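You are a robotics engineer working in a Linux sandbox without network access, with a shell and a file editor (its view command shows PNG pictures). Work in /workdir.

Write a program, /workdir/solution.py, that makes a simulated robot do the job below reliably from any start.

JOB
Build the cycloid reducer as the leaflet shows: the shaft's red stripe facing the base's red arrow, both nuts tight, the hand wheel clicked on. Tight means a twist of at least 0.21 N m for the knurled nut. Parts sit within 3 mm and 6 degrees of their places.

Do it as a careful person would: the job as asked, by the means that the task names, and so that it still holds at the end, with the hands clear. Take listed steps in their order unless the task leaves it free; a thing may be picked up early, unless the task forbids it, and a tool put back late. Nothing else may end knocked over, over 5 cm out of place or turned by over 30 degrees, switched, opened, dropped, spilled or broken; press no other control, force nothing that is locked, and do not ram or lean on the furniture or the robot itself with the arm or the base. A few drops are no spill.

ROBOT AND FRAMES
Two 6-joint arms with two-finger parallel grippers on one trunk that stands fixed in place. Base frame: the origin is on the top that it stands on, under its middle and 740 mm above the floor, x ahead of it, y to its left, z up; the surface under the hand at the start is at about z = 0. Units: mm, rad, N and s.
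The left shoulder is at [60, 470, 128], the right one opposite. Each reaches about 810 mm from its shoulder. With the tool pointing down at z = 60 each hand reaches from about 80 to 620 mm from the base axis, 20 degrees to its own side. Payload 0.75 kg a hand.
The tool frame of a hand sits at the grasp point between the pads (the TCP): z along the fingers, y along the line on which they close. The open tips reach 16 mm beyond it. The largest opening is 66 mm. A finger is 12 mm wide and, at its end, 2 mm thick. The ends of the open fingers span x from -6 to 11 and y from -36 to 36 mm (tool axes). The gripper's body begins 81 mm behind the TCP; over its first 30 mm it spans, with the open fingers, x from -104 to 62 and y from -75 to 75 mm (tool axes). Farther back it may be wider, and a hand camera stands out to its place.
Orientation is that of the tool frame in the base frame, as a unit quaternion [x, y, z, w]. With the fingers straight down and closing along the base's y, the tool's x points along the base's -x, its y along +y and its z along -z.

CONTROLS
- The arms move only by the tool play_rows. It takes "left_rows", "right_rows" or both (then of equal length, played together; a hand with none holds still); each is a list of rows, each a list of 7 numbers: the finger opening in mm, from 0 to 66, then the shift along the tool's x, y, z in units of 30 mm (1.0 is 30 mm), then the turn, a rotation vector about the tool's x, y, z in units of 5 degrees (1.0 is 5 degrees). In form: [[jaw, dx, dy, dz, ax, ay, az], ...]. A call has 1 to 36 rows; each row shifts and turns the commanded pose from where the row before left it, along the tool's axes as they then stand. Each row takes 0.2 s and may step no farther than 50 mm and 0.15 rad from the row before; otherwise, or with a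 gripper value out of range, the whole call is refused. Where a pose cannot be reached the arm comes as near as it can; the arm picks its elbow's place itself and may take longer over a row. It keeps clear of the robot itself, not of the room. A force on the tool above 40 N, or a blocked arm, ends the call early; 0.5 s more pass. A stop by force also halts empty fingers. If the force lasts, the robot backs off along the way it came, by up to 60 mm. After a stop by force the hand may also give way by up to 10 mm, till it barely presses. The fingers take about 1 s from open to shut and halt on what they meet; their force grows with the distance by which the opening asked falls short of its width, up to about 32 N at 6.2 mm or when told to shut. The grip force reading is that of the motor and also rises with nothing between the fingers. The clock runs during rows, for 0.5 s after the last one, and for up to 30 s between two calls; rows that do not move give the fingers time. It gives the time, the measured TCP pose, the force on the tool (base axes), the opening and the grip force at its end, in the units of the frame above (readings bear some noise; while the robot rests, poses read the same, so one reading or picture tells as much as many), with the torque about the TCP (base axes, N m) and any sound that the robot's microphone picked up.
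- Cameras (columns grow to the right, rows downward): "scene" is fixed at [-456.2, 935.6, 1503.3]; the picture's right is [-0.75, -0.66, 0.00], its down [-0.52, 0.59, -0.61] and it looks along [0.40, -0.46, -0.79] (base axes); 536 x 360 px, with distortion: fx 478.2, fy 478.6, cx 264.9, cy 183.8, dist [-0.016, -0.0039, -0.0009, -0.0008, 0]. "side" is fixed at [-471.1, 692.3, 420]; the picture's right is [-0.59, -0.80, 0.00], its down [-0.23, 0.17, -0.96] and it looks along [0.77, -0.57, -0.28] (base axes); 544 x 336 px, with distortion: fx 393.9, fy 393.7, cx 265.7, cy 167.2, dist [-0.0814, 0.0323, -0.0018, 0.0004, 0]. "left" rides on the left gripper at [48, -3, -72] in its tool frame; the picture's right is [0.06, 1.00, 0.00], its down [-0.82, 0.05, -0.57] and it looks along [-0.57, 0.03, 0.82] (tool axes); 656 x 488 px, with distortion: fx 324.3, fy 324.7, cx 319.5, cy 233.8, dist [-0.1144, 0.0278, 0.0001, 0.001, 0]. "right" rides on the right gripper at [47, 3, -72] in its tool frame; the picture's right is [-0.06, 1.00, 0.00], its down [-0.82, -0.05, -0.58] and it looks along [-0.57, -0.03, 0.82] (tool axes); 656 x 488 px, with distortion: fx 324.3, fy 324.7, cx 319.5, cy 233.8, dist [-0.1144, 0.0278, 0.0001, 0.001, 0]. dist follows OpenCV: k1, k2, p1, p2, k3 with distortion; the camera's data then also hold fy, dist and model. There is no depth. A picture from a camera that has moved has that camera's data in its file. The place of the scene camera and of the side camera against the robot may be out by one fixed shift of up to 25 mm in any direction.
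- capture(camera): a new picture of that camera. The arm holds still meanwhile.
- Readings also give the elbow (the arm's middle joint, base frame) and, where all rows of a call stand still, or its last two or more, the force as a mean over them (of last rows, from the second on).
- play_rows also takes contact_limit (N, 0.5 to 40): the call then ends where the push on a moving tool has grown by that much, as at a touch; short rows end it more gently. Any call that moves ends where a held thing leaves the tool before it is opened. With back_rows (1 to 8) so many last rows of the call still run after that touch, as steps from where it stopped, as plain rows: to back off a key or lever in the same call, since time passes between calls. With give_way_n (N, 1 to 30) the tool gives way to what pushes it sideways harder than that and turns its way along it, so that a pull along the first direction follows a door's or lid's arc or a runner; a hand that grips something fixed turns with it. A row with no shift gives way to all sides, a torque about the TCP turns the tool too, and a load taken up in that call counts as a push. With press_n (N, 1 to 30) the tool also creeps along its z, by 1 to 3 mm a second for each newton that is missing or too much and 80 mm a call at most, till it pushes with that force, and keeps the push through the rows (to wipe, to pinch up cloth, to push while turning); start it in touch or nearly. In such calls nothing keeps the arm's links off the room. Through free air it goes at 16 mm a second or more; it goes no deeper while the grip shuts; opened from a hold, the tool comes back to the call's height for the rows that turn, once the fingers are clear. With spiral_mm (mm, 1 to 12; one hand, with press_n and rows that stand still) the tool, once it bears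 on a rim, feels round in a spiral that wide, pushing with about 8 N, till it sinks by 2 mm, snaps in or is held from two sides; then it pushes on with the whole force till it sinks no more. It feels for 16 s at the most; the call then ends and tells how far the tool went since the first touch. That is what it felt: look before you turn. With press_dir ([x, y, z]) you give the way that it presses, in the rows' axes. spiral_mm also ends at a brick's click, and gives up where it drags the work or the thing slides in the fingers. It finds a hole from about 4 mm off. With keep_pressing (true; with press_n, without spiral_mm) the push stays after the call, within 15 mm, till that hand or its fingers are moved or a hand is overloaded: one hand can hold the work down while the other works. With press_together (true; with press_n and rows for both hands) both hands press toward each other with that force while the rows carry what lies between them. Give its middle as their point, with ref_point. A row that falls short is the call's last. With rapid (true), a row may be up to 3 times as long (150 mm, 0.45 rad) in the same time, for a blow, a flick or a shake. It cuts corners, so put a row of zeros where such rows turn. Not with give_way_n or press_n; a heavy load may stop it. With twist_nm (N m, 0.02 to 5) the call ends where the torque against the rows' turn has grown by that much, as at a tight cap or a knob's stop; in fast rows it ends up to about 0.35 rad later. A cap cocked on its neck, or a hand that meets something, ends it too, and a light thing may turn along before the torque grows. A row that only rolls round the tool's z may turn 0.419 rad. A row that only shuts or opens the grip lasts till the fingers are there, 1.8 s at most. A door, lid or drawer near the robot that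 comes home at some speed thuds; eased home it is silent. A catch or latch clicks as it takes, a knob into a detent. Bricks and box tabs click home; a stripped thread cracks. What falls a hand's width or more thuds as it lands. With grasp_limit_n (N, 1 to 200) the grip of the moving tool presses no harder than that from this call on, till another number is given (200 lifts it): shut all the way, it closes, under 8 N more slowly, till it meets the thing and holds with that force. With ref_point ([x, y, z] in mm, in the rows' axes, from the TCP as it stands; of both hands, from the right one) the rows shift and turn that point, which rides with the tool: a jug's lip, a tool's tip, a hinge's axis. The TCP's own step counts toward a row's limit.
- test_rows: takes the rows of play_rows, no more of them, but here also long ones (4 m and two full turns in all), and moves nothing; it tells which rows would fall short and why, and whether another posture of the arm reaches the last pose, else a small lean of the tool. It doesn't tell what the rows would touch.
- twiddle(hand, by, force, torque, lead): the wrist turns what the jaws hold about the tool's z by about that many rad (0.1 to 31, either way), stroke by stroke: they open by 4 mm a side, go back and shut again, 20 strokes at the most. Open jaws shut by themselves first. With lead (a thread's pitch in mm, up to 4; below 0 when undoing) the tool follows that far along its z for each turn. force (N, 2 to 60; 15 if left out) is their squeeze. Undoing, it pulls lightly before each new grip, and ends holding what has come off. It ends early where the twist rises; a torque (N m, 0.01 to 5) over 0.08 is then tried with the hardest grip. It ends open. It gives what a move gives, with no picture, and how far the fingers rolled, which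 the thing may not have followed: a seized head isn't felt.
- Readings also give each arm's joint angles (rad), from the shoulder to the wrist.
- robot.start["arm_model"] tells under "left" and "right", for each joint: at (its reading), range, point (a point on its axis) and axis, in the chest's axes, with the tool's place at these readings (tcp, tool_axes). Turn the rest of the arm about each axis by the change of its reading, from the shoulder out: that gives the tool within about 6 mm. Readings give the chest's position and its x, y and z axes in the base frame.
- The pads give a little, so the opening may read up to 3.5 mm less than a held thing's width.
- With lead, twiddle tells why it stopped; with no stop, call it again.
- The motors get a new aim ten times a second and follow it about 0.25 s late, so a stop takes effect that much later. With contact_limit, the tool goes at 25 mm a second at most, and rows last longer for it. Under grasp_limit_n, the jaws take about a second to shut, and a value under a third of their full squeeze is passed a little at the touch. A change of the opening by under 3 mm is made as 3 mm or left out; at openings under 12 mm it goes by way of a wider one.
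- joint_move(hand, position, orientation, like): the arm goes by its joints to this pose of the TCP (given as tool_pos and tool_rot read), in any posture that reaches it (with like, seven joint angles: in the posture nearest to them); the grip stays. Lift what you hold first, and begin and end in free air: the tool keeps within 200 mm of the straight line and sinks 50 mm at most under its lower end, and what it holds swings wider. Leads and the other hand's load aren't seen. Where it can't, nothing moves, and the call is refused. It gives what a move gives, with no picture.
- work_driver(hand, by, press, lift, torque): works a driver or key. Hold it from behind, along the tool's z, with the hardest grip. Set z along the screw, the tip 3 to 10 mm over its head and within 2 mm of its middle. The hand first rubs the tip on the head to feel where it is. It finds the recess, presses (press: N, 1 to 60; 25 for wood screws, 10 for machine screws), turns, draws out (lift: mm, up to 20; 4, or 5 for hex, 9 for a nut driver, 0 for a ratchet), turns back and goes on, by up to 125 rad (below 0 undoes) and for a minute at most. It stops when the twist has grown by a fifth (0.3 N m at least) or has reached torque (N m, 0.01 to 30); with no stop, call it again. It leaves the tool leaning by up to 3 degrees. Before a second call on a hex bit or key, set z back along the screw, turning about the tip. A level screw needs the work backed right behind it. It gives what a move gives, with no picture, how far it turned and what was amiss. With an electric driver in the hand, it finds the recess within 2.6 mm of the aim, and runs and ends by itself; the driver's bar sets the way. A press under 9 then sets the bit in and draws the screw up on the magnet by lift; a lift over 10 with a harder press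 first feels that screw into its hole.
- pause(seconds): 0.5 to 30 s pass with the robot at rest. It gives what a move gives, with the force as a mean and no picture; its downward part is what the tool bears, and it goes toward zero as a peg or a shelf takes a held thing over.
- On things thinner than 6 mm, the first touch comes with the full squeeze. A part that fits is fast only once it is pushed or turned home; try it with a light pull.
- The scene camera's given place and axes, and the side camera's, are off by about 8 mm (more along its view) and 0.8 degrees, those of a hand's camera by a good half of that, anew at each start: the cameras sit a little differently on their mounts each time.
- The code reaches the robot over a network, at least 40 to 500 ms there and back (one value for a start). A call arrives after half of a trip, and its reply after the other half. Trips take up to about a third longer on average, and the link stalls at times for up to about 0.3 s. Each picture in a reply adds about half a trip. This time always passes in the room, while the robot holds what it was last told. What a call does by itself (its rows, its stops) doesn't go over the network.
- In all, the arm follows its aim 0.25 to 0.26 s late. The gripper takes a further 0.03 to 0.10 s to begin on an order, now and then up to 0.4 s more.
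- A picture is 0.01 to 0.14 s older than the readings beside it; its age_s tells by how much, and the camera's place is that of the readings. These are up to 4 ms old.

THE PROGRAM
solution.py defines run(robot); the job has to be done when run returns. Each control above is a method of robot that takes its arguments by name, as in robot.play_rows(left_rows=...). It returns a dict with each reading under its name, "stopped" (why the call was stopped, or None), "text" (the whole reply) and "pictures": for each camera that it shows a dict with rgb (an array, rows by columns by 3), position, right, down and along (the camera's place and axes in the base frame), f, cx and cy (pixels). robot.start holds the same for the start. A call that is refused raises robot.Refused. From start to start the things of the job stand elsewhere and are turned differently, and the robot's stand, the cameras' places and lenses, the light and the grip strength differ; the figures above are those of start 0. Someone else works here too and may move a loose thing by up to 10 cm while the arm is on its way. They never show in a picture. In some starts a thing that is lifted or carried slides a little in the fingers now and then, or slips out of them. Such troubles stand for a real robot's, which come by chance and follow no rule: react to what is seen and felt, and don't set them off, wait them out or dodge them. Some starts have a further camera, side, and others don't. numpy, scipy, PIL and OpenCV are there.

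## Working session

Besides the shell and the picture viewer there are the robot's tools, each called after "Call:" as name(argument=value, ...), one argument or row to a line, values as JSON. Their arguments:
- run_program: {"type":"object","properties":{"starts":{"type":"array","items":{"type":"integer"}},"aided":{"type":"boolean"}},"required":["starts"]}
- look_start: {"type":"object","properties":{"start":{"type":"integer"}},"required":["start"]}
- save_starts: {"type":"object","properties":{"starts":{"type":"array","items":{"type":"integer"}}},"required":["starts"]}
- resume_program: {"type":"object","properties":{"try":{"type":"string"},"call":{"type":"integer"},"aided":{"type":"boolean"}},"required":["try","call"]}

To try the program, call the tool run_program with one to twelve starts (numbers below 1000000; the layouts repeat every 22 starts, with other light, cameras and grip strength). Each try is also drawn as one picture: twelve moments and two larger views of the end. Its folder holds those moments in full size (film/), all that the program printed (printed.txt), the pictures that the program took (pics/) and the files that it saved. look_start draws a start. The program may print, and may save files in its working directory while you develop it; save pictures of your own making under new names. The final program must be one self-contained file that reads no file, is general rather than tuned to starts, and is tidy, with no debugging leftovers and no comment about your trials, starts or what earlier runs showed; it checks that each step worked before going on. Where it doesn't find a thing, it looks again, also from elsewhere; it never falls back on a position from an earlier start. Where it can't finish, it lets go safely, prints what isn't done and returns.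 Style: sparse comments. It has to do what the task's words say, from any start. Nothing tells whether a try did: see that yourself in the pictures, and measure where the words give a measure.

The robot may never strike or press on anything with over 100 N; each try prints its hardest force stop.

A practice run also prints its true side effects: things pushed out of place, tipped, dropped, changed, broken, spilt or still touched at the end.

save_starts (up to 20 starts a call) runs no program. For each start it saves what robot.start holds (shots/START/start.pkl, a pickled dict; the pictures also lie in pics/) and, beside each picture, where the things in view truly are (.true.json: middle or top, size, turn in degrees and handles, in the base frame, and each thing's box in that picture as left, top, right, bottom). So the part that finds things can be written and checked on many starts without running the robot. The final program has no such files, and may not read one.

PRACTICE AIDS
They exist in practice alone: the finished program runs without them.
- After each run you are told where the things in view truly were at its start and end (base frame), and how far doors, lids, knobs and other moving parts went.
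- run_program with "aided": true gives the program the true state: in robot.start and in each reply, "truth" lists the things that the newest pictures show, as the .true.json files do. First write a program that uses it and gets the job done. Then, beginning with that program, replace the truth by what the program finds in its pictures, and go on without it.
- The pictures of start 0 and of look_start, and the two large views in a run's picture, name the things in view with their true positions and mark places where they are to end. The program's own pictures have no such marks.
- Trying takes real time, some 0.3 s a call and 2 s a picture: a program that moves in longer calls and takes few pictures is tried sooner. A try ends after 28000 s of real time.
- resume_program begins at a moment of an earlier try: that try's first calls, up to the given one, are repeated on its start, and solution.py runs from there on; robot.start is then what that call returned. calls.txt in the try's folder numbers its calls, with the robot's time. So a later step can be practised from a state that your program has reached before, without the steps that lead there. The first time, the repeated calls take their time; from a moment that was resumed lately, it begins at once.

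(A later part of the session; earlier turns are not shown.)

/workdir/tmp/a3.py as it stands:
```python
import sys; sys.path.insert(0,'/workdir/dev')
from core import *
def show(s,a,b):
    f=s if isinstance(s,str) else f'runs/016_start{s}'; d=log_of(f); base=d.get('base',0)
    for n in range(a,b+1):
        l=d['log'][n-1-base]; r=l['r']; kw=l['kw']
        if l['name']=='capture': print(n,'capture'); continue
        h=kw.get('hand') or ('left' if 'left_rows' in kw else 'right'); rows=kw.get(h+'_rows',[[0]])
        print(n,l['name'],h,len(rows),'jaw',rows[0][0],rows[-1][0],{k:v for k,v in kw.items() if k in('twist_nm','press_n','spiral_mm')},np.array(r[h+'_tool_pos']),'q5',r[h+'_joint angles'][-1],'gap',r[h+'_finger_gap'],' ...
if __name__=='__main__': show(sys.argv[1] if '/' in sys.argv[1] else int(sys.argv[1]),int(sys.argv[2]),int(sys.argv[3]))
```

Call:
run_program(
  starts=[132,133,134,135,136,137,141,142,146,149,152,153],
)

```text
start 132: the program ran to its end; ended at 1250 s after 529 calls; force stops 0; side effects: none; picture: runs/018_start132/film.png
truly, at the start (base frame, mm): reducer base middle [245.0, 75.0, 44.0], turned -87.0 degrees; ball bearing middle [317.0, 386.0, 9.0], turned 80.0 degrees; cam shaft middle [56.0, 114.0, 44.0], turned -124.0 degrees; brass roller middle [139.0, -97.0, 9.0], turned 129.0 degrees; brass roller middle [316.0, -300.0, 9.0], turned 64.0 degrees; brass roller middle [378.0, 63.0, 9.0], turned 167.0 degrees; brass roller middle [368.0, 4.0, 9.0], turned 36.0 degrees; brass roller middle [396.0, -192.0, 9.0], turned -10.0 degrees; brass roller middle [300.0, -362.0, 9.0], turned 3.0 degrees; brass roller middle [258.0, -61.0, 9.0], turned -60.0 degrees; brass roller middle [75.0, -175.0, 9.0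], turned -21.0 degrees; cam bush middle [125.0, 282.0, 12.0], turned -38.0 degrees; lobed disc middle [319.0, 482.0, 12.0], turned -30.0 degrees; spacer tube middle [82.0, 200.0, 24.0], turned -163.0 degrees; spacer tube middle [401.0, 583.0, 24.0], turned 25.0 degrees; bridge bar middle [340.0, -160.0, 17.0], turned -90.0 degrees
truly, at the end (base frame, mm): reducer base middle [245.0, 75.0, 44.0], turned -87.0 degrees; ball bearing middle [251.0, 75.0, 23.0], turned 32.0 degrees; cam shaft middle [249.0, 75.0, 60.0], turned -85.0 degrees; brass roller middle [285.0, 112.0, 41.0], turned 152.0 degrees; brass roller middle [289.0, 42.0, 41.0], turned -22.0 degrees; brass roller middle [214.0, 109.0, 41.0], turned 153.0 degrees; brass roller middle [249.0, 125.0, 41.0], turned -102.0 degrees; brass roller middle [254.0, 25.0, 41.0], turned 14.0 degrees; brass roller middle [201.0, 72.0, 41.0], turned 12.0 degrees; brass roller middle [301.0, 78.0, 41.0], turned -179.0 degrees; brass roller middle [218.0, 38.0, 41.0], turned -34.0 degrees; cam bush middle [249.0, 76.0, 47.0], turned -38.0 degrees; lobed disc middle [251.0, 76.0, 47.0], turned -86.0 degrees; spacer tube middle [247.0, 155.0, 38.0], turned -143.0 degrees; spacer tube middle [256.0, -4.0, 38.0], turned -50.0 degrees; bridge bar middle [252.0, 76.0, 67.0], turned -87.0 degrees

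start 133: the program ran to its end; ended at 1181 s after 580 calls; force stops 0; side effects: none; picture: runs/018_start133/film.png
truly, at the start (base frame, mm): reducer base middle [354.0, -163.0, 44.0], turned -176.0 degrees; ball bearing middle [199.0, -38.0, 9.0], turned 109.0 degrees; cam shaft middle [147.0, 33.0, 44.0], turned 1.0 degrees; brass roller middle [483.0, -353.0, 9.0], turned -132.0 degrees; brass roller middle [429.0, -307.0, 9.0], turned 102.0 degrees; brass roller middle [74.0, -194.0, 9.0], turned 99.0 degrees; brass roller middle [176.0, -631.0, 9.0], turned -54.0 degrees; brass roller middle [191.0, -361.0, 9.0], turned 102.0 degrees; brass roller middle [134.0, -260.0, 9.0], turned -76.0 degrees; brass roller middle [279.0, -573.0, 9.0], turned -4.0 degrees; brass roller middle [237.0, -372.0, 9.0], turned 21.0 degrees; cam bush middle [146.0, 323.0, 12.0], turned -69.0 degrees; lobed disc middle [373.0, 175.0, 12.0], turned 144.0 degrees; spacer tube middle [250.0, 238.0, 24.0], turned -118.0 degrees; spacer tube middle [162.0, 232.0, 24.0], turned -69.0 degrees; bridge bar middle [340.0, -360.0, 17.0], turned -90.0 degrees
truly, at the end (base frame, mm): reducer base middle [354.0, -163.0, 44.0], turned -176.0 degrees; ball bearing middle [354.0, -169.0, 23.0], turned 83.0 degrees; cam shaft middle [354.0, -166.0, 60.0], turned -177.0 degrees; brass roller middle [351.0, -119.0, 41.0], turned -112.0 degrees; brass roller middle [392.0, -202.0, 41.0], turned 81.0 degrees; brass roller middle [388.0, -132.0, 41.0], turned 60.0 degrees; brass roller middle [404.0, -166.0, 41.0], turned 25.0 degrees; brass roller middle [304.0, -172.0, 41.0], turned 55.0 degrees; brass roller middle [317.0, -136.0, 41.0], turned -63.0 degrees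; brass roller middle [358.0, -219.0, 41.0], turned 83.0 degrees; brass roller middle [321.0, -207.0, 41.0], turned 33.0 degrees; cam bush middle [354.0, -167.0, 47.0], turned -109.0 degrees; lobed disc middle [352.0, -166.0, 47.0], turned 81.0 degrees; spacer tube middle [274.0, -174.0, 38.0], turned 177.0 degrees; spacer tube middle [434.0, -164.0, 38.0], turned -123.0 degrees; bridge bar middle [355.0, -169.0, 67.0], turned -176.0 degrees

start 134: the program ran to its end; ended at 1076 s after 485 calls; force stops 0; side effects: none; picture: runs/018_start134/film.png
truly, at the start (base frame, mm): reducer base middle [292.0, -16.0, 44.0], turned -80.0 degrees; ball bearing middle [57.0, -116.0, 9.0], turned 142.0 degrees; cam shaft middle [422.0, 157.0, 44.0], turned -94.0 degrees; brass roller middle [147.0, 112.0, 9.0], turned 55.0 degrees; brass roller middle [331.0, -509.0, 9.0], turned 89.0 degrees; brass roller middle [425.0, -106.0, 9.0], turned 46.0 degrees; brass roller middle [21.0, -313.0, 9.0], turned -33.0 degrees; brass roller middle [186.0, 167.0, 9.0], turned 68.0 degrees; brass roller middle [166.0, -82.0, 9.0], turned -162.0 degrees; brass roller middle [117.0, -212.0, 9.0], turned -115.0 degrees; brass roller middle [434.0, -266.0, 9.0], turned 133.0 degrees; cam bush middle [91.0, 66.0, 12.0], turned 124.0 degrees; lobed disc middle [268.0, 337.0, 12.0], turned -100.0 degrees; spacer tube middle [135.0, -137.0, 24.0], turned 104.0 degrees; spacer tube middle [486.0, 373.0, 24.0], turned 127.0 degrees; bridge bar middle [335.0, -260.0, 17.0], turned -91.0 degrees
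truly, at the end (base frame, mm): reducer base middle [292.0, -16.0, 44.0], turned -80.0 degrees; ball bearing middle [298.0, -15.0, 23.0], turned 117.0 degrees; cam shaft middle [295.0, -15.0, 60.0], turned -81.0 degrees; brass roller middle [289.0, 35.0, 41.0], turned 70.0 degrees; brass roller middle [347.0, -6.0, 41.0], turned 168.0 degrees; brass roller middle [249.0, -24.0, 41.0], turned 46.0 degrees; brass roller middle [339.0, -43.0, 41.0], turned -110.0 degrees; brass roller middle [326.0, 27.0, 41.0], turned 40.0 degrees; brass roller middle [269.0, -56.0, 41.0], turned -171.0 degrees; brass roller middle [256.0, 14.0, 41.0], turned -96.0 degrees; brass roller middle [307.0, -64.0, 41.0], turned 158.0 degrees; cam bush middle [296.0, -15.0, 47.0], turned 97.0 degrees; lobed disc middle [296.0, -13.0, 47.0], turned -28.0 degrees; spacer tube middle [312.0, -93.0, 38.0], turned 88.0 degrees; spacer tube middle [284.0, 64.0, 38.0], turned 81.0 degrees; bridge bar middle [298.0, -15.0, 67.0], turned -80.0 degrees

start 135: the program ran to its end; ended at 1160 s after 535 calls; force stops 0; side effects: none; picture: runs/018_start135/film.png
truly, at the start (base frame, mm): reducer base middle [253.0, 28.0, 44.0], turned 18.0 degrees; ball bearing middle [80.0, 316.0, 9.0], turned -43.0 degrees; cam shaft middle [135.0, 175.0, 44.0], turned -113.0 degrees; brass roller middle [357.0, -322.0, 9.0], turned -82.0 degrees; brass roller middle [105.0, -207.0, 9.0], turned 35.0 degrees; brass roller middle [51.0, -256.0, 9.0], turned 22.0 degrees; brass roller middle [190.0, -444.0, 9.0], turned -139.0 degrees; brass roller middle [223.0, -379.0, 9.0], turned -170.0 degrees; brass roller middle [193.0, -114.0, 9.0], turned -90.0 degrees; brass roller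 middle [228.0, -254.0, 9.0], turned 145.0 degrees; brass roller middle [343.0, -142.0, 9.0], turned 100.0 degrees; cam bush middle [-9.0, 90.0, 12.0], turned -46.0 degrees; lobed disc middle [390.0, 254.0, 12.0], turned -100.0 degrees; spacer tube middle [107.0, -108.0, 24.0], turned -27.0 degrees; spacer tube middle [290.0, 309.0, 24.0], turned 54.0 degrees; bridge bar middle [290.0, -210.0, 17.0], turned -90.0 degrees
truly, at the end (base frame, mm): reducer base middle [253.0, 28.0, 44.0], turned 18.0 degrees; ball bearing middle [251.0, 33.0, 23.0], turned -68.0 degrees; cam shaft middle [252.0, 31.0, 60.0], turned 17.0 degrees; brass roller middle [203.0, 18.0, 41.0], turned -72.0 degrees; brass roller middle [229.0, -11.0, 41.0], turned 28.0 degrees; brass roller middle [296.0, 10.0, 41.0], turned -53.0 degrees; brass roller middle [235.0, 81.0, 41.0], turned 38.0 degrees; brass roller middle [206.0, 56.0, 41.0], turned 100.0 degrees; brass roller middle [274.0, 78.0, 41.0], turned -77.0 degrees; brass roller middle [299.0, 49.0, 41.0], turned -56.0 degrees; brass roller middle [267.0, -14.0, 41.0], turned 128.0 degrees; lobed disc middle [253.0, 30.0, 47.0], turned -134.0 degrees; spacer tube middle [175.0, 8.0, 38.0], turned -50.0 degrees; spacer tube middle [327.0, 58.0, 38.0], turned 17.0 degrees; bridge bar middle [251.0, 34.0, 67.0], turned 18.0 degrees; flanged guide middle [251.0, 34.0, 73.0], turned 57.0 degrees

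start 136: the program ran to its end; ended at 1156 s after 503 calls; force stops 0; side effects: none; picture: runs/018_start136/film.png
truly, at the start (base frame, mm): reducer base middle [250.0, -145.0, 44.0], turned 180.0 degrees; ball bearing middle [398.0, -46.0, 9.0], turned -139.0 degrees; cam shaft middle [440.0, 145.0, 44.0], turned 169.0 degrees; brass roller middle [394.0, -231.0, 9.0], turned -164.0 degrees; brass roller middle [498.0, -435.0, 9.0], turned 6.0 degrees; brass roller middle [104.0, -169.0, 9.0], turned 52.0 degrees; brass roller middle [230.0, -303.0, 9.0], turned -168.0 degrees; brass roller middle [342.0, -13.0, 9.0], turned -75.0 degrees; brass roller middle [175.0, -363.0, 9.0], turned -118.0 degrees; brass roller middle [112.0, -229.0, 9.0], turned -77.0 degrees; brass roller middle [267.0, -350.0, 9.0], turned 29.0 degrees; cam bush middle [393.0, -100.0, 12.0], turned -12.0 degrees; lobed disc middle [39.0, 231.0, 12.0], turned 74.0 degrees; spacer tube middle [284.0, 261.0, 24.0], turned 7.0 degrees; spacer tube middle [274.0, 103.0, 24.0], turned 134.0 degrees; bridge bar middle [340.0, -360.0, 17.0], turned -90.0 degrees
truly, at the end (base frame, mm): reducer base middle [250.0, -146.0, 44.0], turned 180.0 degrees; ball bearing middle [250.0, -152.0, 23.0], turned -124.0 degrees; cam shaft middle [250.0, -149.0, 60.0], turned -178.0 degrees; brass roller middle [285.0, -117.0, 41.0], turned -140.0 degrees; brass roller middle [250.0, -102.0, 41.0], turned 66.0 degrees; brass roller middle [249.0, -202.0, 41.0], turned 16.0 degrees; brass roller middle [200.0, -152.0, 41.0], turned -179.0 degrees; brass roller middle [214.0, -187.0, 41.0], turned -76.0 degrees; brass roller middle [215.0, -116.0, 41.0], turned -99.0 degrees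; brass roller middle [285.0, -188.0, 41.0], turned -148.0 degrees; brass roller middle [300.0, -152.0, 41.0], turned 17.0 degrees; cam bush middle [250.0, -149.0, 47.0], turned 5.0 degrees; lobed disc middle [252.0, -149.0, 47.0], turned -77.0 degrees; spacer tube middle [330.0, -153.0, 38.0], turned -29.0 degrees; spacer tube middle [170.0, -151.0, 38.0], turned 129.0 degrees; bridge bar middle [250.0, -152.0, 67.0], turned 180.0 degrees

start 137: the program ran to its end; ended at 1170 s after 556 calls; force stops 2, the hardest at 45 N; side effects: none; picture: runs/018_start137/film.png
truly, at the start (base frame, mm): reducer base middle [232.0, -76.0, 44.0], turned 95.0 degrees; ball bearing middle [62.0, 299.0, 9.0], turned -86.0 degrees; cam shaft middle [372.0, 168.0, 44.0], turned -73.0 degrees; brass roller middle [390.0, -224.0, 9.0], turned 174.0 degrees; brass roller middle [281.0, 124.0, 9.0], turned 165.0 degrees; brass roller middle [192.0, -223.0, 9.0], turned -65.0 degrees; brass roller middle [273.0, -383.0, 9.0], turned 149.0 degrees; brass roller middle [419.0, -110.0, 9.0], turned 83.0 degrees; brass roller middle [154.0, -326.0, 9.0], turned -67.0 degrees; brass roller middle [187.0, -415.0, 9.0], turned 51.0 degrees; brass roller middle [273.0, -279.0, 9.0], turned -158.0 degrees; cam bush middle [254.0, 65.0, 12.0], turned -178.0 degrees; lobed disc middle [80.0, 174.0, 12.0], turned -156.0 degrees; spacer tube middle [398.0, -75.0, 24.0], turned -4.0 degrees; spacer tube middle [448.0, 413.0, 24.0], turned -180.0 degrees; bridge bar middle [340.0, -310.0, 17.0], turned -90.0 degrees
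truly, at the end (base frame, mm): reducer base middle [232.0, -76.0, 44.0], turned 95.0 degrees; ball bearing middle [226.0, -76.0, 23.0], turned 149.0 degrees; cam shaft middle [229.0, -76.0, 60.0], turned 97.0 degrees; brass roller middle [194.0, -115.0, 41.0], turned -149.0 degrees; brass roller middle [276.0, -73.0, 41.0], turned -79.0 degrees; brass roller middle [187.0, -44.0, 41.0], turned -136.0 degrees; brass roller middle [176.0, -81.0, 41.0], turned 75.0 degrees; brass roller middle [230.0, -126.0, 41.0], turned -89.0 degrees; brass roller middle [264.0, -109.0, 41.0], turned 146.0 degrees; brass roller middle [258.0, -38.0, 41.0], turned -137.0 degrees; cam bush middle [229.0, -76.0, 47.0], turned -38.0 degrees; lobed disc middle [229.0, -77.0, 47.0], turned -163.0 degrees; spacer tube middle [233.0, -156.0, 38.0], turned 12.0 degrees; spacer tube middle [219.0, 3.0, 38.0], turned 120.0 degrees; bridge bar middle [226.0, -77.0, 67.0], turned -85.0 degrees; flanged guide middle [226.0, -77.0, 73.0], turned 151.0 degrees
The wheel is in its place but could not be made fast.

start 141: the program ran to its end; ended at 490 s after 212 calls; force stops 0; side effects: none; picture: runs/018_start141/film.png
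truly, at the start (base frame, mm): reducer base middle [270.0, 97.0, 44.0], turned -94.0 degrees; ball bearing middle [68.0, 319.0, 9.0], turned -166.0 degrees; cam shaft middle [300.0, 312.0, 44.0], turned -71.0 degrees; brass roller middle [167.0, 174.0, 9.0], turned 4.0 degrees; brass roller middle [259.0, -105.0, 9.0], turned 144.0 degrees; brass roller middle [103.0, -1.0, 9.0], turned 149.0 degrees; brass roller middle [426.0, 52.0, 9.0], turned 162.0 degrees; brass roller middle [79.0, -354.0, 9.0], turned -173.0 degrees; brass roller middle [68.0, -139.0, 9.0], turned 172.0 degrees; brass roller middle [153.0, -260.0, 9.0], turned 77.0 degrees; brass roller middle [132.0, -208.0, 9.0], turned -108.0 degrees; cam bush middle [152.0, -69.0, 12.0], turned 166.0 degrees; lobed disc middle [410.0, 446.0, 12.0], turned -179.0 degrees; spacer tube middle [123.0, 235.0, 24.0], turned 49.0 degrees; spacer tube middle [205.0, 342.0, 24.0], turned -156.0 degrees; bridge bar middle [340.0, -160.0, 17.0], turned -90.0 degrees
truly, at the end (base frame, mm): reducer base middle [270.0, 97.0, 44.0], turned -94.0 degrees; ball bearing middle [277.0, 96.0, 23.0], turned 179.0 degrees; cam shaft middle [274.0, 96.0, 60.0], turned -94.0 degrees; brass roller middle [243.0, 133.0, 41.0], turned 19.0 degrees; brass roller middle [309.0, 58.0, 41.0], turned 148.0 degrees; brass roller middle [314.0, 129.0, 41.0], turned 135.0 degrees; brass roller middle [327.0, 93.0, 41.0], turned 18.0 degrees; brass roller middle [79.0, -354.0, 9.0], turned -173.0 degrees; brass roller middle [239.0, 63.0, 41.0], turned 151.0 degrees; brass roller middle [273.0, 46.0, 41.0], turned -63.0 degrees; brass roller middle [227.0, 100.0, 41.0], turned 43.0 degrees; cam bush middle [152.0, -69.0, 12.0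], turned 166.0 degrees; lobed disc middle [410.0, 446.0, 12.0], turned -179.0 degrees; spacer tube middle [123.0, 235.0, 24.0], turned 49.0 degrees; spacer tube middle [205.0, 342.0, 24.0], turned -156.0 degrees; bridge bar middle [340.0, -160.0, 17.0], turned -90.0 degrees
Not finished: the right arm was stopped on its way: out of reach. Not fitted: roller, bush, disc, tube, bar, guide, nut, wheel.

start 142: the program ran to its end; ended at 1214 s after 550 calls; force stops 1, the hardest at 40 N; side effects: none; picture: runs/018_start142/film.png
truly, at the start (base frame, mm): reducer base middle [290.0, 86.0, 44.0], turned -80.0 degrees; ball bearing middle [156.0, 300.0, 9.0], turned 122.0 degrees; cam shaft middle [267.0, 283.0, 44.0], turned 2.0 degrees; brass roller middle [434.0, 78.0, 9.0], turned 101.0 degrees; brass roller middle [141.0, -268.0, 9.0], turned 112.0 degrees; brass roller middle [67.0, 26.0, 9.0], turned 131.0 degrees; brass roller middle [287.0, -371.0, 9.0], turned -46.0 degrees; brass roller middle [133.0, 91.0, 9.0], turned 39.0 degrees; brass roller middle [74.0, -260.0, 9.0], turned -144.0 degrees; brass roller middle [173.0, 39.0, 9.0], turned -103.0 degrees; brass roller middle [423.0, -94.0, 9.0], turned 149.0 degrees; cam bush middle [292.0, 451.0, 12.0], turned -22.0 degrees; lobed disc middle [517.0, 288.0, 12.0], turned -42.0 degrees; spacer tube middle [68.0, 327.0, 24.0], turned 171.0 degrees; spacer tube middle [297.0, 510.0, 24.0], turned -126.0 degrees; bridge bar middle [340.0, -160.0, 17.0], turned -90.0 degrees
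truly, at the end (base frame, mm): reducer base middle [290.0, 86.0, 44.0], turned -80.0 degrees; ball bearing middle [296.0, 87.0, 23.0], turned 121.0 degrees; cam shaft middle [293.0, 87.0, 60.0], turned -81.0 degrees; brass roller middle [325.0, 128.0, 41.0], turned 55.0 degrees; brass roller middle [304.0, 38.0, 41.0], turned 131.0 degrees; brass roller middle [345.0, 96.0, 41.0], turned 77.0 degrees; brass roller middle [336.0, 58.0, 41.0], turned -133.0 degrees; brass roller middle [254.0, 116.0, 41.0], turned 48.0 degrees; brass roller middle [246.0, 79.0, 41.0], turned -164.0 degrees; brass roller middle [287.0, 137.0, 41.0], turned -83.0 degrees; brass roller middle [267.0, 46.0, 41.0], turned -40.0 degrees; cam bush middle [293.0, 87.0, 47.0], turned -37.0 degrees; lobed disc middle [294.0, 87.0, 47.0], turned -80.0 degrees; spacer tube middle [282.0, 166.0, 38.0], turned -155.0 degrees; spacer tube middle [310.0, 9.0, 38.0], turned 162.0 degrees; bridge bar middle [295.0, 88.0, 67.0], turned 100.0 degrees

start 146: the program ran to its end; ended at 1039 s after 488 calls; force stops 0; side effects: none; picture: runs/018_start146/film.png
truly, at the start (base frame, mm): reducer base middle [190.0, 116.0, 44.0], turned -123.0 degrees; ball bearing middle [452.0, 93.0, 9.0], turned -64.0 degrees; cam shaft middle [-8.0, 330.0, 44.0], turned -105.0 degrees; brass roller middle [71.0, -61.0, 9.0], turned 75.0 degrees; brass roller middle [137.0, -305.0, 9.0], turned -124.0 degrees; brass roller middle [416.0, -301.0, 9.0], turned 122.0 degrees; brass roller middle [260.0, -98.0, 9.0], turned 140.0 degrees; brass roller middle [175.0, -346.0, 9.0], turned -54.0 degrees; brass roller middle [128.0, -235.0, 9.0], turned 0.0 degrees; brass roller middle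 [170.0, -133.0, 9.0], turned -12.0 degrees; brass roller middle [377.0, 41.0, 9.0], turned 42.0 degrees; cam bush middle [110.0, 335.0, 12.0], turned 124.0 degrees; lobed disc middle [254.0, 574.0, 12.0], turned -36.0 degrees; spacer tube middle [280.0, 295.0, 24.0], turned 82.0 degrees; spacer tube middle [45.0, 203.0, 24.0], turned -82.0 degrees; bridge bar middle [340.0, -160.0, 17.0], turned -90.0 degrees
truly, at the end (base frame, mm): reducer base middle [190.0, 116.0, 44.0], turned -123.0 degrees; ball bearing middle [195.0, 113.0, 23.0], turned -85.0 degrees; cam shaft middle [192.0, 115.0, 60.0], turned -123.0 degrees; brass roller middle [222.0, 155.0, 41.0], turned -18.0 degrees; brass roller middle [167.0, 71.0, 41.0], turned -108.0 degrees; brass roller middle [146.0, 102.0, 41.0], turned -177.0 degrees; brass roller middle [185.0, 162.0, 41.0], turned 149.0 degrees; brass roller middle [205.0, 64.0, 41.0], turned -128.0 degrees; brass roller middle [237.0, 86.0, 41.0], turned -4.0 degrees; brass roller middle [153.0, 140.0, 41.0], turned -3.0 degrees; brass roller middle [244.0, 123.0, 41.0], turned 49.0 degrees; cam bush middle [193.0, 115.0, 47.0], turned 125.0 degrees; lobed disc middle [194.0, 114.0, 47.0], turned -124.0 degrees; spacer tube middle [239.0, 180.0, 38.0], turned 68.0 degrees; spacer tube middle [151.0, 46.0, 38.0], turned -69.0 degrees; bridge bar middle [195.0, 113.0, 67.0], turned -123.0 degrees

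start 149: the program ran to its end; ended at 1195 s after 573 calls; force stops 0; side effects: none; picture: runs/018_start149/film.png
truly, at the start (base frame, mm): reducer base middle [283.0, -125.0, 44.0], turned -95.0 degrees; ball bearing middle [143.0, 24.0, 9.0], turned -121.0 degrees; cam shaft middle [425.0, 265.0, 44.0], turned 114.0 degrees; brass roller middle [86.0, -13.0, 9.0], turned -178.0 degrees; brass roller middle [385.0, -256.0, 9.0], turned -120.0 degrees; brass roller middle [405.0, -134.0, 9.0], turned -41.0 degrees; brass roller middle [409.0, -206.0, 9.0], turned 66.0 degrees; brass roller middle [116.0, -278.0, 9.0], turned 0.0 degrees; brass roller middle [261.0, -502.0, 9.0], turned 69.0 degrees; brass roller middle [59.0, -346.0, 9.0], turned 130.0 degrees; brass roller middle [270.0, -466.0, 9.0], turned -148.0 degrees; cam bush middle [512.0, 159.0, 12.0], turned 10.0 degrees; lobed disc middle [309.0, 176.0, 12.0], turned -146.0 degrees; spacer tube middle [144.0, 163.0, 24.0], turned 61.0 degrees; spacer tube middle [98.0, 102.0, 24.0], turned -96.0 degrees; bridge bar middle [340.0, -360.0, 17.0], turned -90.0 degrees
truly, at the end (base frame, mm): reducer base middle [281.0, -126.0, 44.0], turned -94.0 degrees; ball bearing middle [287.0, -127.0, 23.0], turned -136.0 degrees; cam shaft middle [284.0, -126.0, 60.0], turned -94.0 degrees; brass roller middle [255.0, -88.0, 41.0], turned -57.0 degrees; brass roller middle [284.0, -176.0, 41.0], turned -89.0 degrees; brass roller middle [326.0, -93.0, 41.0], turned -34.0 degrees; brass roller middle [250.0, -159.0, 41.0], turned 92.0 degrees; brass roller middle [291.0, -76.0, 41.0], turned 1.0 degrees; brass roller middle [338.0, -130.0, 41.0], turned 129.0 degrees; brass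 roller middle [320.0, -164.0, 41.0], turned 88.0 degrees; brass roller middle [237.0, -123.0, 41.0], turned -118.0 degrees; cam bush middle [284.0, -127.0, 47.0], turned -53.0 degrees; lobed disc middle [284.0, -128.0, 47.0], turned 162.0 degrees; spacer tube middle [293.0, -46.0, 38.0], turned 72.0 degrees; spacer tube middle [281.0, -206.0, 38.0], turned -148.0 degrees; bridge bar middle [287.0, -127.0, 67.0], turned -94.0 degrees

start 152: the program ran to its end; ended at 806 s after 252 calls; force stops 0; side effects: none; picture: runs/018_start152/film.png
truly, at the start (base frame, mm): reducer base middle [278.0, -92.0, 44.0], turned -95.0 degrees; ball bearing middle [451.0, -96.0, 9.0], turned 31.0 degrees; cam shaft middle [409.0, -35.0, 44.0], turned 84.0 degrees; brass roller middle [440.0, -381.0, 9.0], turned 148.0 degrees; brass roller middle [131.0, -90.0, 9.0], turned -27.0 degrees; brass roller middle [395.0, -112.0, 9.0], turned 82.0 degrees; brass roller middle [256.0, -471.0, 9.0], turned -37.0 degrees; brass roller middle [175.0, -478.0, 9.0], turned 34.0 degrees; brass roller middle [266.0, -405.0, 9.0], turned 73.0 degrees; brass roller middle [61.0, -124.0, 9.0], turned -118.0 degrees; brass roller middle [384.0, -440.0, 9.0], turned 129.0 degrees; cam bush middle [441.0, 28.0, 12.0], turned -14.0 degrees; lobed disc middle [324.0, 415.0, 12.0], turned -161.0 degrees; spacer tube middle [163.0, -28.0, 24.0], turned -102.0 degrees; spacer tube middle [450.0, 95.0, 24.0], turned -166.0 degrees; bridge bar middle [340.0, -360.0, 17.0], turned -90.0 degrees
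truly, at the end (base frame, mm): reducer base middle [278.0, -92.0, 44.0], turned -95.0 degrees; ball bearing middle [441.0, -90.0, 15.0], turned 54.0 degrees; cam shaft middle [409.0, -35.0, 44.0], turned 84.0 degrees; brass roller middle [440.0, -381.0, 9.0], turned 148.0 degrees; brass roller middle [131.0, -90.0, 9.0], turned -27.0 degrees; brass roller middle [395.0, -112.0, 9.0], turned 82.0 degrees; brass roller middle [256.0, -471.0, 9.0], turned -37.0 degrees; brass roller middle [175.0, -478.0, 9.0], turned 34.0 degrees; brass roller middle [266.0, -405.0, 9.0], turned 73.0 degrees; brass roller middle [61.0, -124.0, 9.0], turned -118.0 degrees; brass roller middle [384.0, -440.0, 9.0], turned 129.0 degrees; cam bush middle [441.0, 28.0, 12.0], turned -14.0 degrees; lobed disc middle [324.0, 415.0, 12.0], turned -161.0 degrees; spacer tube middle [163.0, -28.0, 24.0], turned -102.0 degrees; spacer tube middle [450.0, 95.0, 24.0], turned -166.0 degrees; bridge bar middle [340.0, -360.0, 17.0], turned -90.0 degrees
Not finished: no bearing was found. Not fitted: bearing, shaft, roller, bush, disc, tube, bar, guide, nut, wheel.

start 153: the program ran to its end; ended at 1290 s after 522 calls; force stops 0; side effects: none; picture: runs/018_start153/film.png
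truly, at the start (base frame, mm): reducer base middle [316.0, -99.0, 44.0], turned -56.0 degrees; ball bearing middle [114.0, -237.0, 9.0], turned -86.0 degrees; cam shaft middle [370.0, 168.0, 44.0], turned 1.0 degrees; brass roller middle [210.0, -488.0, 9.0], turned -11.0 degrees; brass roller middle [252.0, -411.0, 9.0], turned -92.0 degrees; brass roller middle [277.0, -533.0, 9.0], turned -167.0 degrees; brass roller middle [468.0, -131.0, 9.0], turned 111.0 degrees; brass roller middle [176.0, -218.0, 9.0], turned 26.0 degrees; brass roller middle [436.0, -478.0, 9.0], turned -106.0 degrees; brass roller middle [262.0, -278.0, 9.0], turned -40.0 degrees; brass roller middle [480.0, -372.0, 9.0], turned -131.0 degrees; cam bush middle [173.0, 132.0, 12.0], turned 142.0 degrees; lobed disc middle [227.0, 386.0, 12.0], turned 115.0 degrees; spacer tube middle [280.0, 51.0, 24.0], turned 80.0 degrees; spacer tube middle [248.0, 176.0, 24.0], turned 42.0 degrees; bridge bar middle [340.0, -360.0, 17.0], turned -90.0 degrees
truly, at the end (base frame, mm): reducer base middle [316.0, -99.0, 44.0], turned -56.0 degrees; ball bearing middle [321.0, -96.0, 23.0], turned -124.0 degrees; cam shaft middle [318.0, -97.0, 60.0], turned -56.0 degrees; brass roller middle [272.0, -86.0, 41.0], turned 79.0 degrees; brass roller middle [279.0, -124.0, 41.0], turned -93.0 degrees; brass roller middle [331.0, -47.0, 41.0], turned 25.0 degrees; brass roller middle [312.0, -145.0, 41.0], turned -50.0 degrees; brass roller middle [363.0, -68.0, 41.0], turned -22.0 degrees; brass roller middle [370.0, -105.0, 41.0], turned -77.0 degrees; cam bush middle [318.0, -98.0, 47.0], turned 102.0 degrees; lobed disc middle [319.0, -99.0, 47.0], turned -159.0 degrees; spacer tube middle [365.0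, -162.0, 38.0], turned -38.0 degrees; spacer tube middle [277.0, -30.0, 38.0], turned 19.0 degrees; bridge bar middle [321.0, -96.0, 67.0], turned -56.0 degrees; flanged guide middle [321.0, -96.0, 73.0], turned -20.0 degrees; knurled nut middle [366.0, -162.0, 80.0], turned -145.0 degrees
```

```bash
cd /workdir; for s in 132 133 134 135 136 137 141 142 146 149 152 153; do echo "=== $s"; grep -E "TROUBLE|tighten|press |push |STOP|HIGH|BLOCKED|landed|rescue|stray" runs/018_start$s/notes.txt | sed -E 's/np.float64\(([^)]*)\)/\1/g' | cut -c1-230 | head -40; done
```

```text
=== 132
[77]   BLOCKED at 49.5
[101] TROUBLE the roller is not where it was
[198]   BLOCKED at 49.5
[425]   tighten [0, 0.23, 0.28, 0.27, 0.31, 0.37] 26.2
[458]   BLOCKED at 88
[499]   tighten [0, 0.31, 0.37] 26.2
[523]   press 10 [3.6, -7.7, 14.5] None [ 0.97  0.63 90.85]
[524]   press 20 [1.4, -3.6, 23.3] snap [ 2.18  1.62 89.63]
=== 133
[84]   BLOCKED at 49.5
[107] TROUBLE the roller is not where it was
[472]   tighten [0, 0.23, 0.25, 0.31, 0.33, 0.37] 26.8
[548]   tighten [0, 0.25, 0.24, 0.3, 0.31, 0.37] 26.2
[573]   press 10 [-1.0, -2.1, 19.1] None [-3.44 -3.87 90.08]
[574]   press 20 [-2.1, -3.6, 23.2] None [-4.56 -4.97 88.5 ]
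[575]   press 30 [-6.6, -10.1, 32.7] snap [-7.22 -7.67 83.15]
=== 134
[79]   BLOCKED at 49.5
[161]   BLOCKED at 49.5
[169] TROUBLE the roller is not where it was
[202]   BLOCKED at 49.5
[320]   BLOCKED at 104.0
[386]   tighten [0, 0.21, 0.29, 0.36] 26.7
[458]   tighten [0, 0.31, 0.34, 0.36] 26.2
[478]   press 10 [6.6, -13.0, 13.4] None [ 2.24 -0.19 90.8 ]
[479]   press 20 [4.4, -7.2, 23.2] None [ 4.16  0.73 90.37]
[480]   press 30 [4.0, -2.8, 35.8] snap [ 6.45  1.92 89.24]
=== 135
[122]   BLOCKED at 49.5
[142]   HIGH
[214] TROUBLE the fingers were stopped on their way to the bush
[239]   BLOCKED at 59.5
[421]   tighten [0, 0.22, 0.2, 0.22, 0.19, 0.0, 0.24, 0.27, 0.29, 0.33, 0.32, 0.32, 0.38] 26.2
[493]   tighten [0, 0.3, 0.31, 0.31, 0.37] 26.2
[527]   press 10 [3.7, -7.1, 16.6] None [ 0.41 -2.01 90.45]
[528]   press 20 [1.1, -3.0, 24.8] None [ 0.54 -3.46 90.11]
[529]   press 30 [-0.2, 0.6, 30.7] snap [ 1.11 -6.86 83.54]
=== 136
[134] TROUBLE the roller is not where it was
[309]   BLOCKED at 88
[407]   tighten [0, 0.36] 26.2
[461]   tighten [0, 0.31, 0.3, 0.4] 26.2
[496]   press 10 [3.4, 6.5, 21.6] None [-1.86 -2.38 90.87]
[497]   press 20 [1.4, 4.2, 26.8] None [-2.07 -3.84 90.73]
[498]   press 30 [0.9, 3.6, 37.6] snap [-2.45 -4.35 89.59]
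=== 137
[49]   BLOCKED at 19.5
[117]   BLOCKED at 49.5
[263]   BLOCKED at 59.5
[442]   tighten [0, 0.38] 26.2
[504]   tighten [0, 0.25, 0.33, 0.31, 0.31, 0.35] 26.2
[526]   BLOCKED at 104.0
[531]   press 10 [4.5, -15.5, 15.2] None [-2.94 -0.16 89.04]
[532]   press 20 [3.2, -7.6, 23.3] None [-4.28 -0.69 88.92]
[533]   press 30 [2.8, -4.0, 35.6] None [-5.78 -1.78 88.55]
[541]   push 0 [3.9, -4.9, 32.2] None [ 1.08 -5.08  2.37]
[546]   push 5 [-3.9, 15.2, -5.1] None [ 1.32 -6.81  2.32]
[553]   push 8 [-3.3, 11.4, -2.7] None [ 0.71 -5.61  2.4 ]
=== 141
[91] TROUBLE the roller is not where it was
[158]   BLOCKED at 49.5
[204] STOP time_s: 465.2 | left_force: [-0.4, 1.4, -1.6] | left_wrist_torque: [0.01, 0.25, -0.02] | right_force: [1.1, 2.9, 7.5] | right_wrist_torque: [-0.33, 0.07, 0.0] | right hand out of reach, approached as far as the arm can:
[204] TROUBLE the right arm was stopped on its way: out of reach
[206] STOP time_s: 471.0 | left_force: [0.2, 0.3, -0.2] | left_wrist_torque: [0.03, 0.18, -0.02] | right_force: [0.1, 2.2, 6.4] | right_wrist_torque: [-0.31, 0.2, -0.05] | right hand out of reach, approached as far as the arm can:
[206] TROUBLE the right arm was stopped on its way: out of reach
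[208] STOP time_s: 477.1 | left_force: [0.3, 1.4, -0.9] | left_wrist_torque: [0.03, 0.11, -0.03] | right_force: [0.6, 2.3, 6.5] | right_wrist_torque: [-0.33, 0.12, -0.05] | right hand out of reach, approached as far as the arm can
[208] TROUBLE the right arm was stopped on its way: out of reach
[210] STOP time_s: 483.1 | left_force: [0.7, 0.2, 0.9] | left_wrist_torque: [0.02, 0.06, -0.02] | right_force: [-0.6, 2.6, 6.5] | right_wrist_torque: [-0.26, 0.18, -0.05] | right hand out of reach, approached as far as the arm can
[210] TROUBLE the right arm was stopped on its way: out of reach
=== 142
[151]   BLOCKED at 49.5
[187]   BLOCKED at 49.5
[194]   HIGH
[196] TROUBLE the roller sticks above its seat
[244]   BLOCKED at 49.5
[397]   BLOCKED at 88
[441]   tighten [0, 0.32, 0.31, 0.35] 25.9
[509]   tighten [0, 0.31, 0.44] 25.9
[545]   press 10 [4.2, -6.9, 16.3] snap [ 1.9   0.51 89.7 ]
=== 146
[377]   tighten [0, 0.28, 0.31, 0.31, 0.39] 26.1
[460]   tighten [0, 0.22, 0.31, 0.35] 26.1
[482]   press 10 [0.2, -5.5, 18.8] None [ 2.21  3.57 90.56]
[483]   press 20 [-1.7, -0.2, 25.5] snap [ 2.4   4.18 89.64]
=== 149
[192] STOP time_s: 420.7 | left_force: [-0.4, -0.6, -0.1] | left_wrist_torque: [0.01, 0.01, -0.01] | right_force: [1.3, 1.4, 7.5] | right_wrist_torque: [-0.41, 0.01, -0.04] | right hand out of reach, approached as far as the arm c
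[192] TROUBLE the right arm was stopped on its way: out of reach
[194] STOP time_s: 424.6 | left_force: [0.5, 0.4, -0.1] | left_wrist_torque: [-0.02, 0.01, 0.0] | right_force: [1.4, -11.7, -3.1] | right_wrist_torque: [0.48, 0.03, -0.09] | right hand out of reach, approached as far as the arm ca
[194] TROUBLE the right arm was stopped on its way: out of reach
[379]   BLOCKED at 88
[479]   tighten [0, 0.28, 0.27, 0.34, 0.36] 25.9
[530]   tighten [0, 0.34, 0.33, 0.37] 26.1
[565]   press 10 [4.2, 5.9, 20.4] None [-2.4   1.34 90.55]
[566]   press 20 [3.1, 2.1, 26.6] None [-2.99  1.61 90.33]
[567]   press 30 [2.4, -0.3, 36.5] snap [-3.77  2.61 88.72]
=== 152
[42] STOP time_s: 150.5 | left_force: [0.1, -0.7, 0.4] | left_wrist_torque: [0.01, -0.01, 0.01] | right_force: [-22.2, -18.8, -6.7] | right_wrist_torque: [0.3, -0.23, 0.01] | right joints allow a turn about the tool's z of: [2.967
[42] TROUBLE the right arm was stopped on its way: stopped in row 6 (right hand): the held thing left the tool; the commanded pose is now the measured one
[45] stray? roller [ 180.92 -481.65] 0.95 lean 0.0
[47] stray? roller [ 180.92 -481.65] 0.95 lean 0.0
[49] stray? roller [ 180.92 -481.65] 0.95 lean 0.0
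[52] stray? roller [ 180.92 -481.65] 0.95 lean 0.0
[55] stray? roller [ 180.92 -481.65] 0.95 lean 0.0
[57] stray? roller [ 180.92 -481.65] 0.95 lean 0.0
[59] stray? roller [ 180.92 -481.65] 0.95 lean 0.0
[61] stray? roller [ 180.92 -481.65] 0.95 lean 0.0
[63] stray? roller [ 180.92 -481.65] 0.95 lean 0.0
[66] stray? roller [ 180.92 -481.65] 0.95 lean 0.0
[68] stray? roller [ 180.92 -481.65] 0.95 lean 0.0
[70] stray? roller [ 180.92 -481.65] 0.95 lean 0.0
[72] stray? roller [ 180.92 -481.65] 0.95 lean 0.0
[74] stray? roller [ 180.92 -481.65] 0.95 lean 0.0
[76] stray? roller [ 180.92 -481.65] 0.95 lean 0.0
[78] stray? roller [ 180.92 -481.65] 0.95 lean 0.0
[80] stray? roller [ 180.92 -481.65] 0.95 lean 0.0
[84] stray? roller [ 180.92 -481.65] 0.95 lean 0.0
[86] stray? roller [ 180.92 -481.65] 0.95 lean 0.0
[88] stray? roller [ 180.92 -481.65] 0.95 lean 0.0
[90] stray? roller [ 180.92 -481.65] 0.95 lean 0.0
[90] TROUBLE no bearing was found
[92] stray? roller [ 180.92 -481.65] 0.95 lean 0.0
[94] stray? roller [ 180.92 -481.65] 0.95 lean 0.0
[96] stray? roller [ 180.92 -481.65] 0.95 lean 0.0
[98] stray? roller [ 180.92 -481.65] 0.95 lean 0.0
[101] stray? roller [ 180.92 -481.65] 0.95 lean 0.0
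[103] stray? bearing [435.44 -94.92] 0.48 lean 85.03
[106] TROUBLE the bearing is not where it was
[108] stray? roller [ 180.92 -481.65] 0.95 lean 0.0
[110] stray? roller [ 180.92 -481.65] 0.95 lean 0.0
[112] stray? roller [ 180.92 -481.65] 0.95 lean 0.0
[115] stray? roller [ 180.92 -481.65] 0.95 lean 0.0
[118] stray? roller [ 180.92 -481.65] 0.95 lean 0.0
[120] stray? roller [ 180.92 -481.65] 0.95 lean 0.0
[122] stray? roller [ 180.92 -481.65] 0.95 lean 0.0
[124] stray? roller [ 180.92 -481.65] 0.95 lean 0.0
[126] stray? roller [ 180.92 -481.65] 0.95 lean 0.0
=== 153
[34] TROUBLE the bearing is not where it was
[103]   BLOCKED at 49.5
[121]   BLOCKED at 49.5
[205]   BLOCKED at 49.5
[347]   BLOCKED at 104.0
[422]   tighten [0, 0.2, 0.24, 0.31, 0.35] 26.0
[486]   tighten [0, 0.38] 26.0
[510]   BLOCKED at 104.0
[515]   press 10 [9.3, -15.5, 13.6] None [ 2.64 -0.84 91.  ]
[516]   press 20 [4.1, -6.9, 20.3] None [ 4.46 -1.89 90.94]
[517]   press 30 [-1.9, 8.7, 29.8] snap [ 6.19 -2.84 89.6 ]
```

```bash
cd /workdir; python tmp/a3.py runs/018_start137 520 556 | cut -c1-260; sed -n '/^\[52[0-9]\]/p' runs/018_start137/notes.txt | cut -c1-420
```

```text
520 play_rows left 4 jaw 0.0 0.0 {} [228.7 -74.2 140.8] q5 0.044 gap 36.5 gf 32.2 F [3.7, -12.5, 2.2] T [0.07, 0.13, -0.02]  
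521 play_rows left 4 jaw 0.0 0.0 {} [228.7 -74.9 142. ] q5 0.045 gap 36.5 gf 33.2 F [6.0, -20.0, 5.3] T [0.41, 0.16, -0.01]  
522 play_rows left 4 jaw 0.0 0.0 {} [228.4 -74.8 141.7] q5 0.045 gap 36.5 gf 32.8 F [3.2, -7.5, 0.6] T [0.0, 0.11, -0.02]  
523 play_rows left 4 jaw 0.0 0.0 {} [227.5 -73.8 139.6] q5 0.045 gap 36.5 gf 32.9 F [-3.3, 9.6, -7.0] T [-0.36, -0.05, 0.0]  
524 play_rows left 4 jaw 0.0 0.0 {} [228.4 -74.8 144.2] q5 0.045 gap 36.5 gf 32.9 F [5.8, -19.8, 5.3] T [0.43, 0.24, 0.0]  
525 play_rows left 9 jaw 0.0 0.0 {} [229.4 -75.3 133.4] q5 0.045 gap 36.5 gf 32.6 F [-2.5, 6.6, -2.0] T [-0.04, 0.04, -0.01]  
526 capture
527 play_rows left 3 jaw 0.0 0.0 {'press_n': 4, 'spiral_mm': 4} [229.9 -78.5 120.9] q5 0.035 gap 36.5 gf 32.9 F [-2.6, 11.5, -2.5] T [-0.54, -0.21, 0.03] snap stopped in row 3 (left hand): it sank and bears again, or is held from two sides; the commanded pose 
528 capture
529 joint_move left 1 jaw 0 0 {} [229.6 -77.9 120.6] q5 0.035 gap 36.5 gf 32.3 F [-4.7, 18.5, -10.7] T [-0.62, -0.09, -0.03]  
530 play_rows left 5 jaw 0.0 0.0 {} [226.5 -72.9 120.2] q5 0.047 gap 36.5 gf 33.0 F [0.7, -3.0, -3.0] T [0.19, 0.0, -0.02]  
531 play_rows left 6 jaw 0.0 0.0 {'press_n': 10} [227.6 -76.  120.4] q5 0.045 gap 36.5 gf 33.2 F [4.5, -15.5, 15.2] T [0.59, 0.09, 0.01]  
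532 play_rows left 6 jaw 0.0 0.0 {'press_n': 20} [228.1 -76.4 120.2] q5 0.045 gap 36.5 gf 33.4 F [3.2, -7.6, 23.3] T [0.64, 0.22, -0.05]  
533 play_rows left 6 jaw 0.0 0.0 {'press_n': 30} [229.1 -76.8 119.7] q5 0.045 gap 36.5 gf 32.8 F [2.8, -4.0, 35.6] T [0.67, 0.28, -0.01]  
534 capture
535 joint_move left 1 jaw 0 0 {} [228.8 -76.4 119.9] q5 0.045 gap 36.5 gf 33.5 F [-0.3, 0.0, -1.6] T [-0.56, -0.09, 0.01]  
536 play_rows left 3 jaw 0.0 45.0 {} [228.2 -76.4 119.9] q5 0.049 gap 44.4 gf 0.0 F [3.1, -10.8, 3.1] T [0.28, 0.19, -0.03]  
537 play_rows left 6 jaw 45.0 45.0 {} [226.8 -76.7 140.7] q5 0.042 gap 44.4 gf 0.0 F [5.5, -18.9, 5.2] T [0.39, 0.19, -0.03]  
538 play_rows left 5 jaw 0.0 0.0 {} [224.7 -67.4 142.8] q5 0.03 gap 0.0 gf 25.7 F [1.9, -7.6, 1.6] T [0.3, 0.0, 0.02]  
539 play_rows left 4 jaw 0.0 0.0 {} [226.9 -66.4 142.6] q5 0.031 gap 0.0 gf 25.6 F [3.8, -12.9, 4.5] T [0.44, 0.07, 0.04]  
540 play_rows left 4 jaw 0.0 0.0 {} [225.9 -67.2 142.5] q5 0.035 gap 0.0 gf 25.8 F [3.1, -7.6, 2.3] T [0.2, 0.14, -0.02]  
541 play_rows left 10 jaw 0.0 0.0 {'press_n': 30} [228.  -72.5 135. ] q5 0.04 gap 0.0 gf 25.7 F [3.9, -4.9, 32.2] T [0.67, 0.2, -0.01]  
542 joint_move left 1 jaw 0 0 {} [227.6 -72.1 135.2] q5 0.037 gap 0.0 gf 25.4 F [-2.3, 9.4, -5.3] T [-0.34, -0.12, 0.03]  
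543 play_rows left 5 jaw 0.0 0.0 {} [226.9 -72.2 151.2] q5 0.031 gap 0.0 gf 25.9 F [-1.0, 2.9, -2.0] T [-0.13, -0.08, -0.02]  
544 play_rows left 5 jaw 0.0 0.0 {} [225.4 -67.6 140.7] q5 0.04 gap 0.0 gf 25.9 F [1.7, -1.4, -0.3] T [0.39, 0.19, 0.04]  
545 play_rows left 10 jaw 0.0 0.0 {'press_n': 30} [227.1 -71.8 135.1] q5 0.04 gap 0.0 gf 25.3 F [2.0, -1.5, 35.2] T [0.8, 0.23, -0.01]  
546 play_rows left 5 jaw 0.0 0.0 {} [228.3 -74.2 134.9] q5 0.042 gap 0.0 gf 0.1 F [-3.9, 15.2, -5.1] T [-0.41, -0.18, -0.01]  stopped in row 4 (left hand): the force on the tool passed its limit at 43 N (the readings are from after the 
547 joint_move left 1 jaw 0 0 {} [227.4 -74.5 135.2] q5 0.047 gap 0.0 gf 0.2 F [4.5, -10.1, 3.5] T [0.4, 0.19, 0.01]  
548 play_rows left 5 jaw 0.0 0.0 {} [226.5 -73.9 152. ] q5 0.035 gap 0.0 gf 0.1 F [3.1, -7.9, 2.1] T [0.37, 0.19, -0.05]  
549 play_rows left 5 jaw 0.0 0.0 {} [223.9 -67.5 141.6] q5 0.035 gap 0.0 gf 0.1 F [-1.0, -0.4, -1.3] T [-0.36, -0.21, 0.01]  
550 play_rows left 4 jaw 0.0 0.0 {} [225.3 -66.1 142.2] q5 0.04 gap 0.0 gf 0.1 F [-0.6, 0.1, -1.6] T [0.4, 0.04, 0.02]  
551 play_rows left 4 jaw 0.0 0.0 {} [226.3 -66.7 143. ] q5 0.04 gap 0.0 gf 0.0 F [-4.4, 16.2, -6.3] T [-0.38, -0.04, -0.02]  
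552 play_rows left 10 jaw 0.0 0.0 {'press_n': 30} [227.7 -73.2 134.8] q5 0.038 gap 0.0 gf 0.1 F [2.5, -4.3, 33.2] T [0.73, 0.21, -0.04]  
553 play_rows left 8 jaw 0.0 0.0 {} [227.7 -73.  135. ] q5 0.04 gap 0.0 gf 0.0 F [-3.3, 11.4, -2.7] T [-0.4, -0.08, 0.01]  stopped in row 4 (left hand): the force on the tool passed its limit at 45 N (the readings are from after the 
554 joint_move left 1 jaw 0 0 {} [227.3 -73.2 135.3] q5 0.038 gap 0.0 gf 0.2 F [4.0, -12.0, 3.4] T [0.39, 0.22, 0.06]  
555 play_rows left 5 jaw 0.0 0.0 {} [226.7 -72.5 150.1] q5 0.038 gap 0.0 gf 0.0 F [-1.9, 6.7, -4.5] T [-0.39, -0.13, -0.04]  
556 play_rows left 31 jaw 66.0 66.0 {} [297.  542.2 238.6] q5 0.075 gap 66.0 gf 0.1 F [0.3, 0.4, -1.0] T [-0.13, 0.12, -0.04]  
[520]     settle [1.08 0.71] -0.18 [-0.07  0.14  0.25]
[521]     settle [ 1.3  -0.07] 1.07 [-0.14 -0.27  0.21]
[522]     settle [0.87 0.06] 0.75 [-0.11 -0.04  0.1 ]
[523]     settle [0.01 1.23] -1.36 [ 0.1  -0.11  0.17]
[526]   held [-0.02 -0.02  0.13 -0.03 -0.21  0.  ] 0.85 72
[526]   base [ 0.27 -0.22  0.05 -0.02 -0.22  0.04] 0.69 474
[526]   foot [ -0.15  -1.72 102.03] [-2.5, 6.6, -2.0]
[526]   BLOCKED at 104.0
[527]   spiral 967] | the left tool went since the first touch: [1.6, -2.1, -1.0] | heard: snap | stopped in row 3 (left hand): it sank and bears again, or is held from two sides; the commanded pose is now the measured one
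[528]   held [-0.38  0.02  0.22 -0.22  4.98  0.  ] 0.76 78
[528]   base [ 0.03  0.13  0.45 -0.08  0.07  0.02] 0.56 460
[528]   foot [-2.69 -1.59 89.35] [-2.6, 11.5, -2.5]
```

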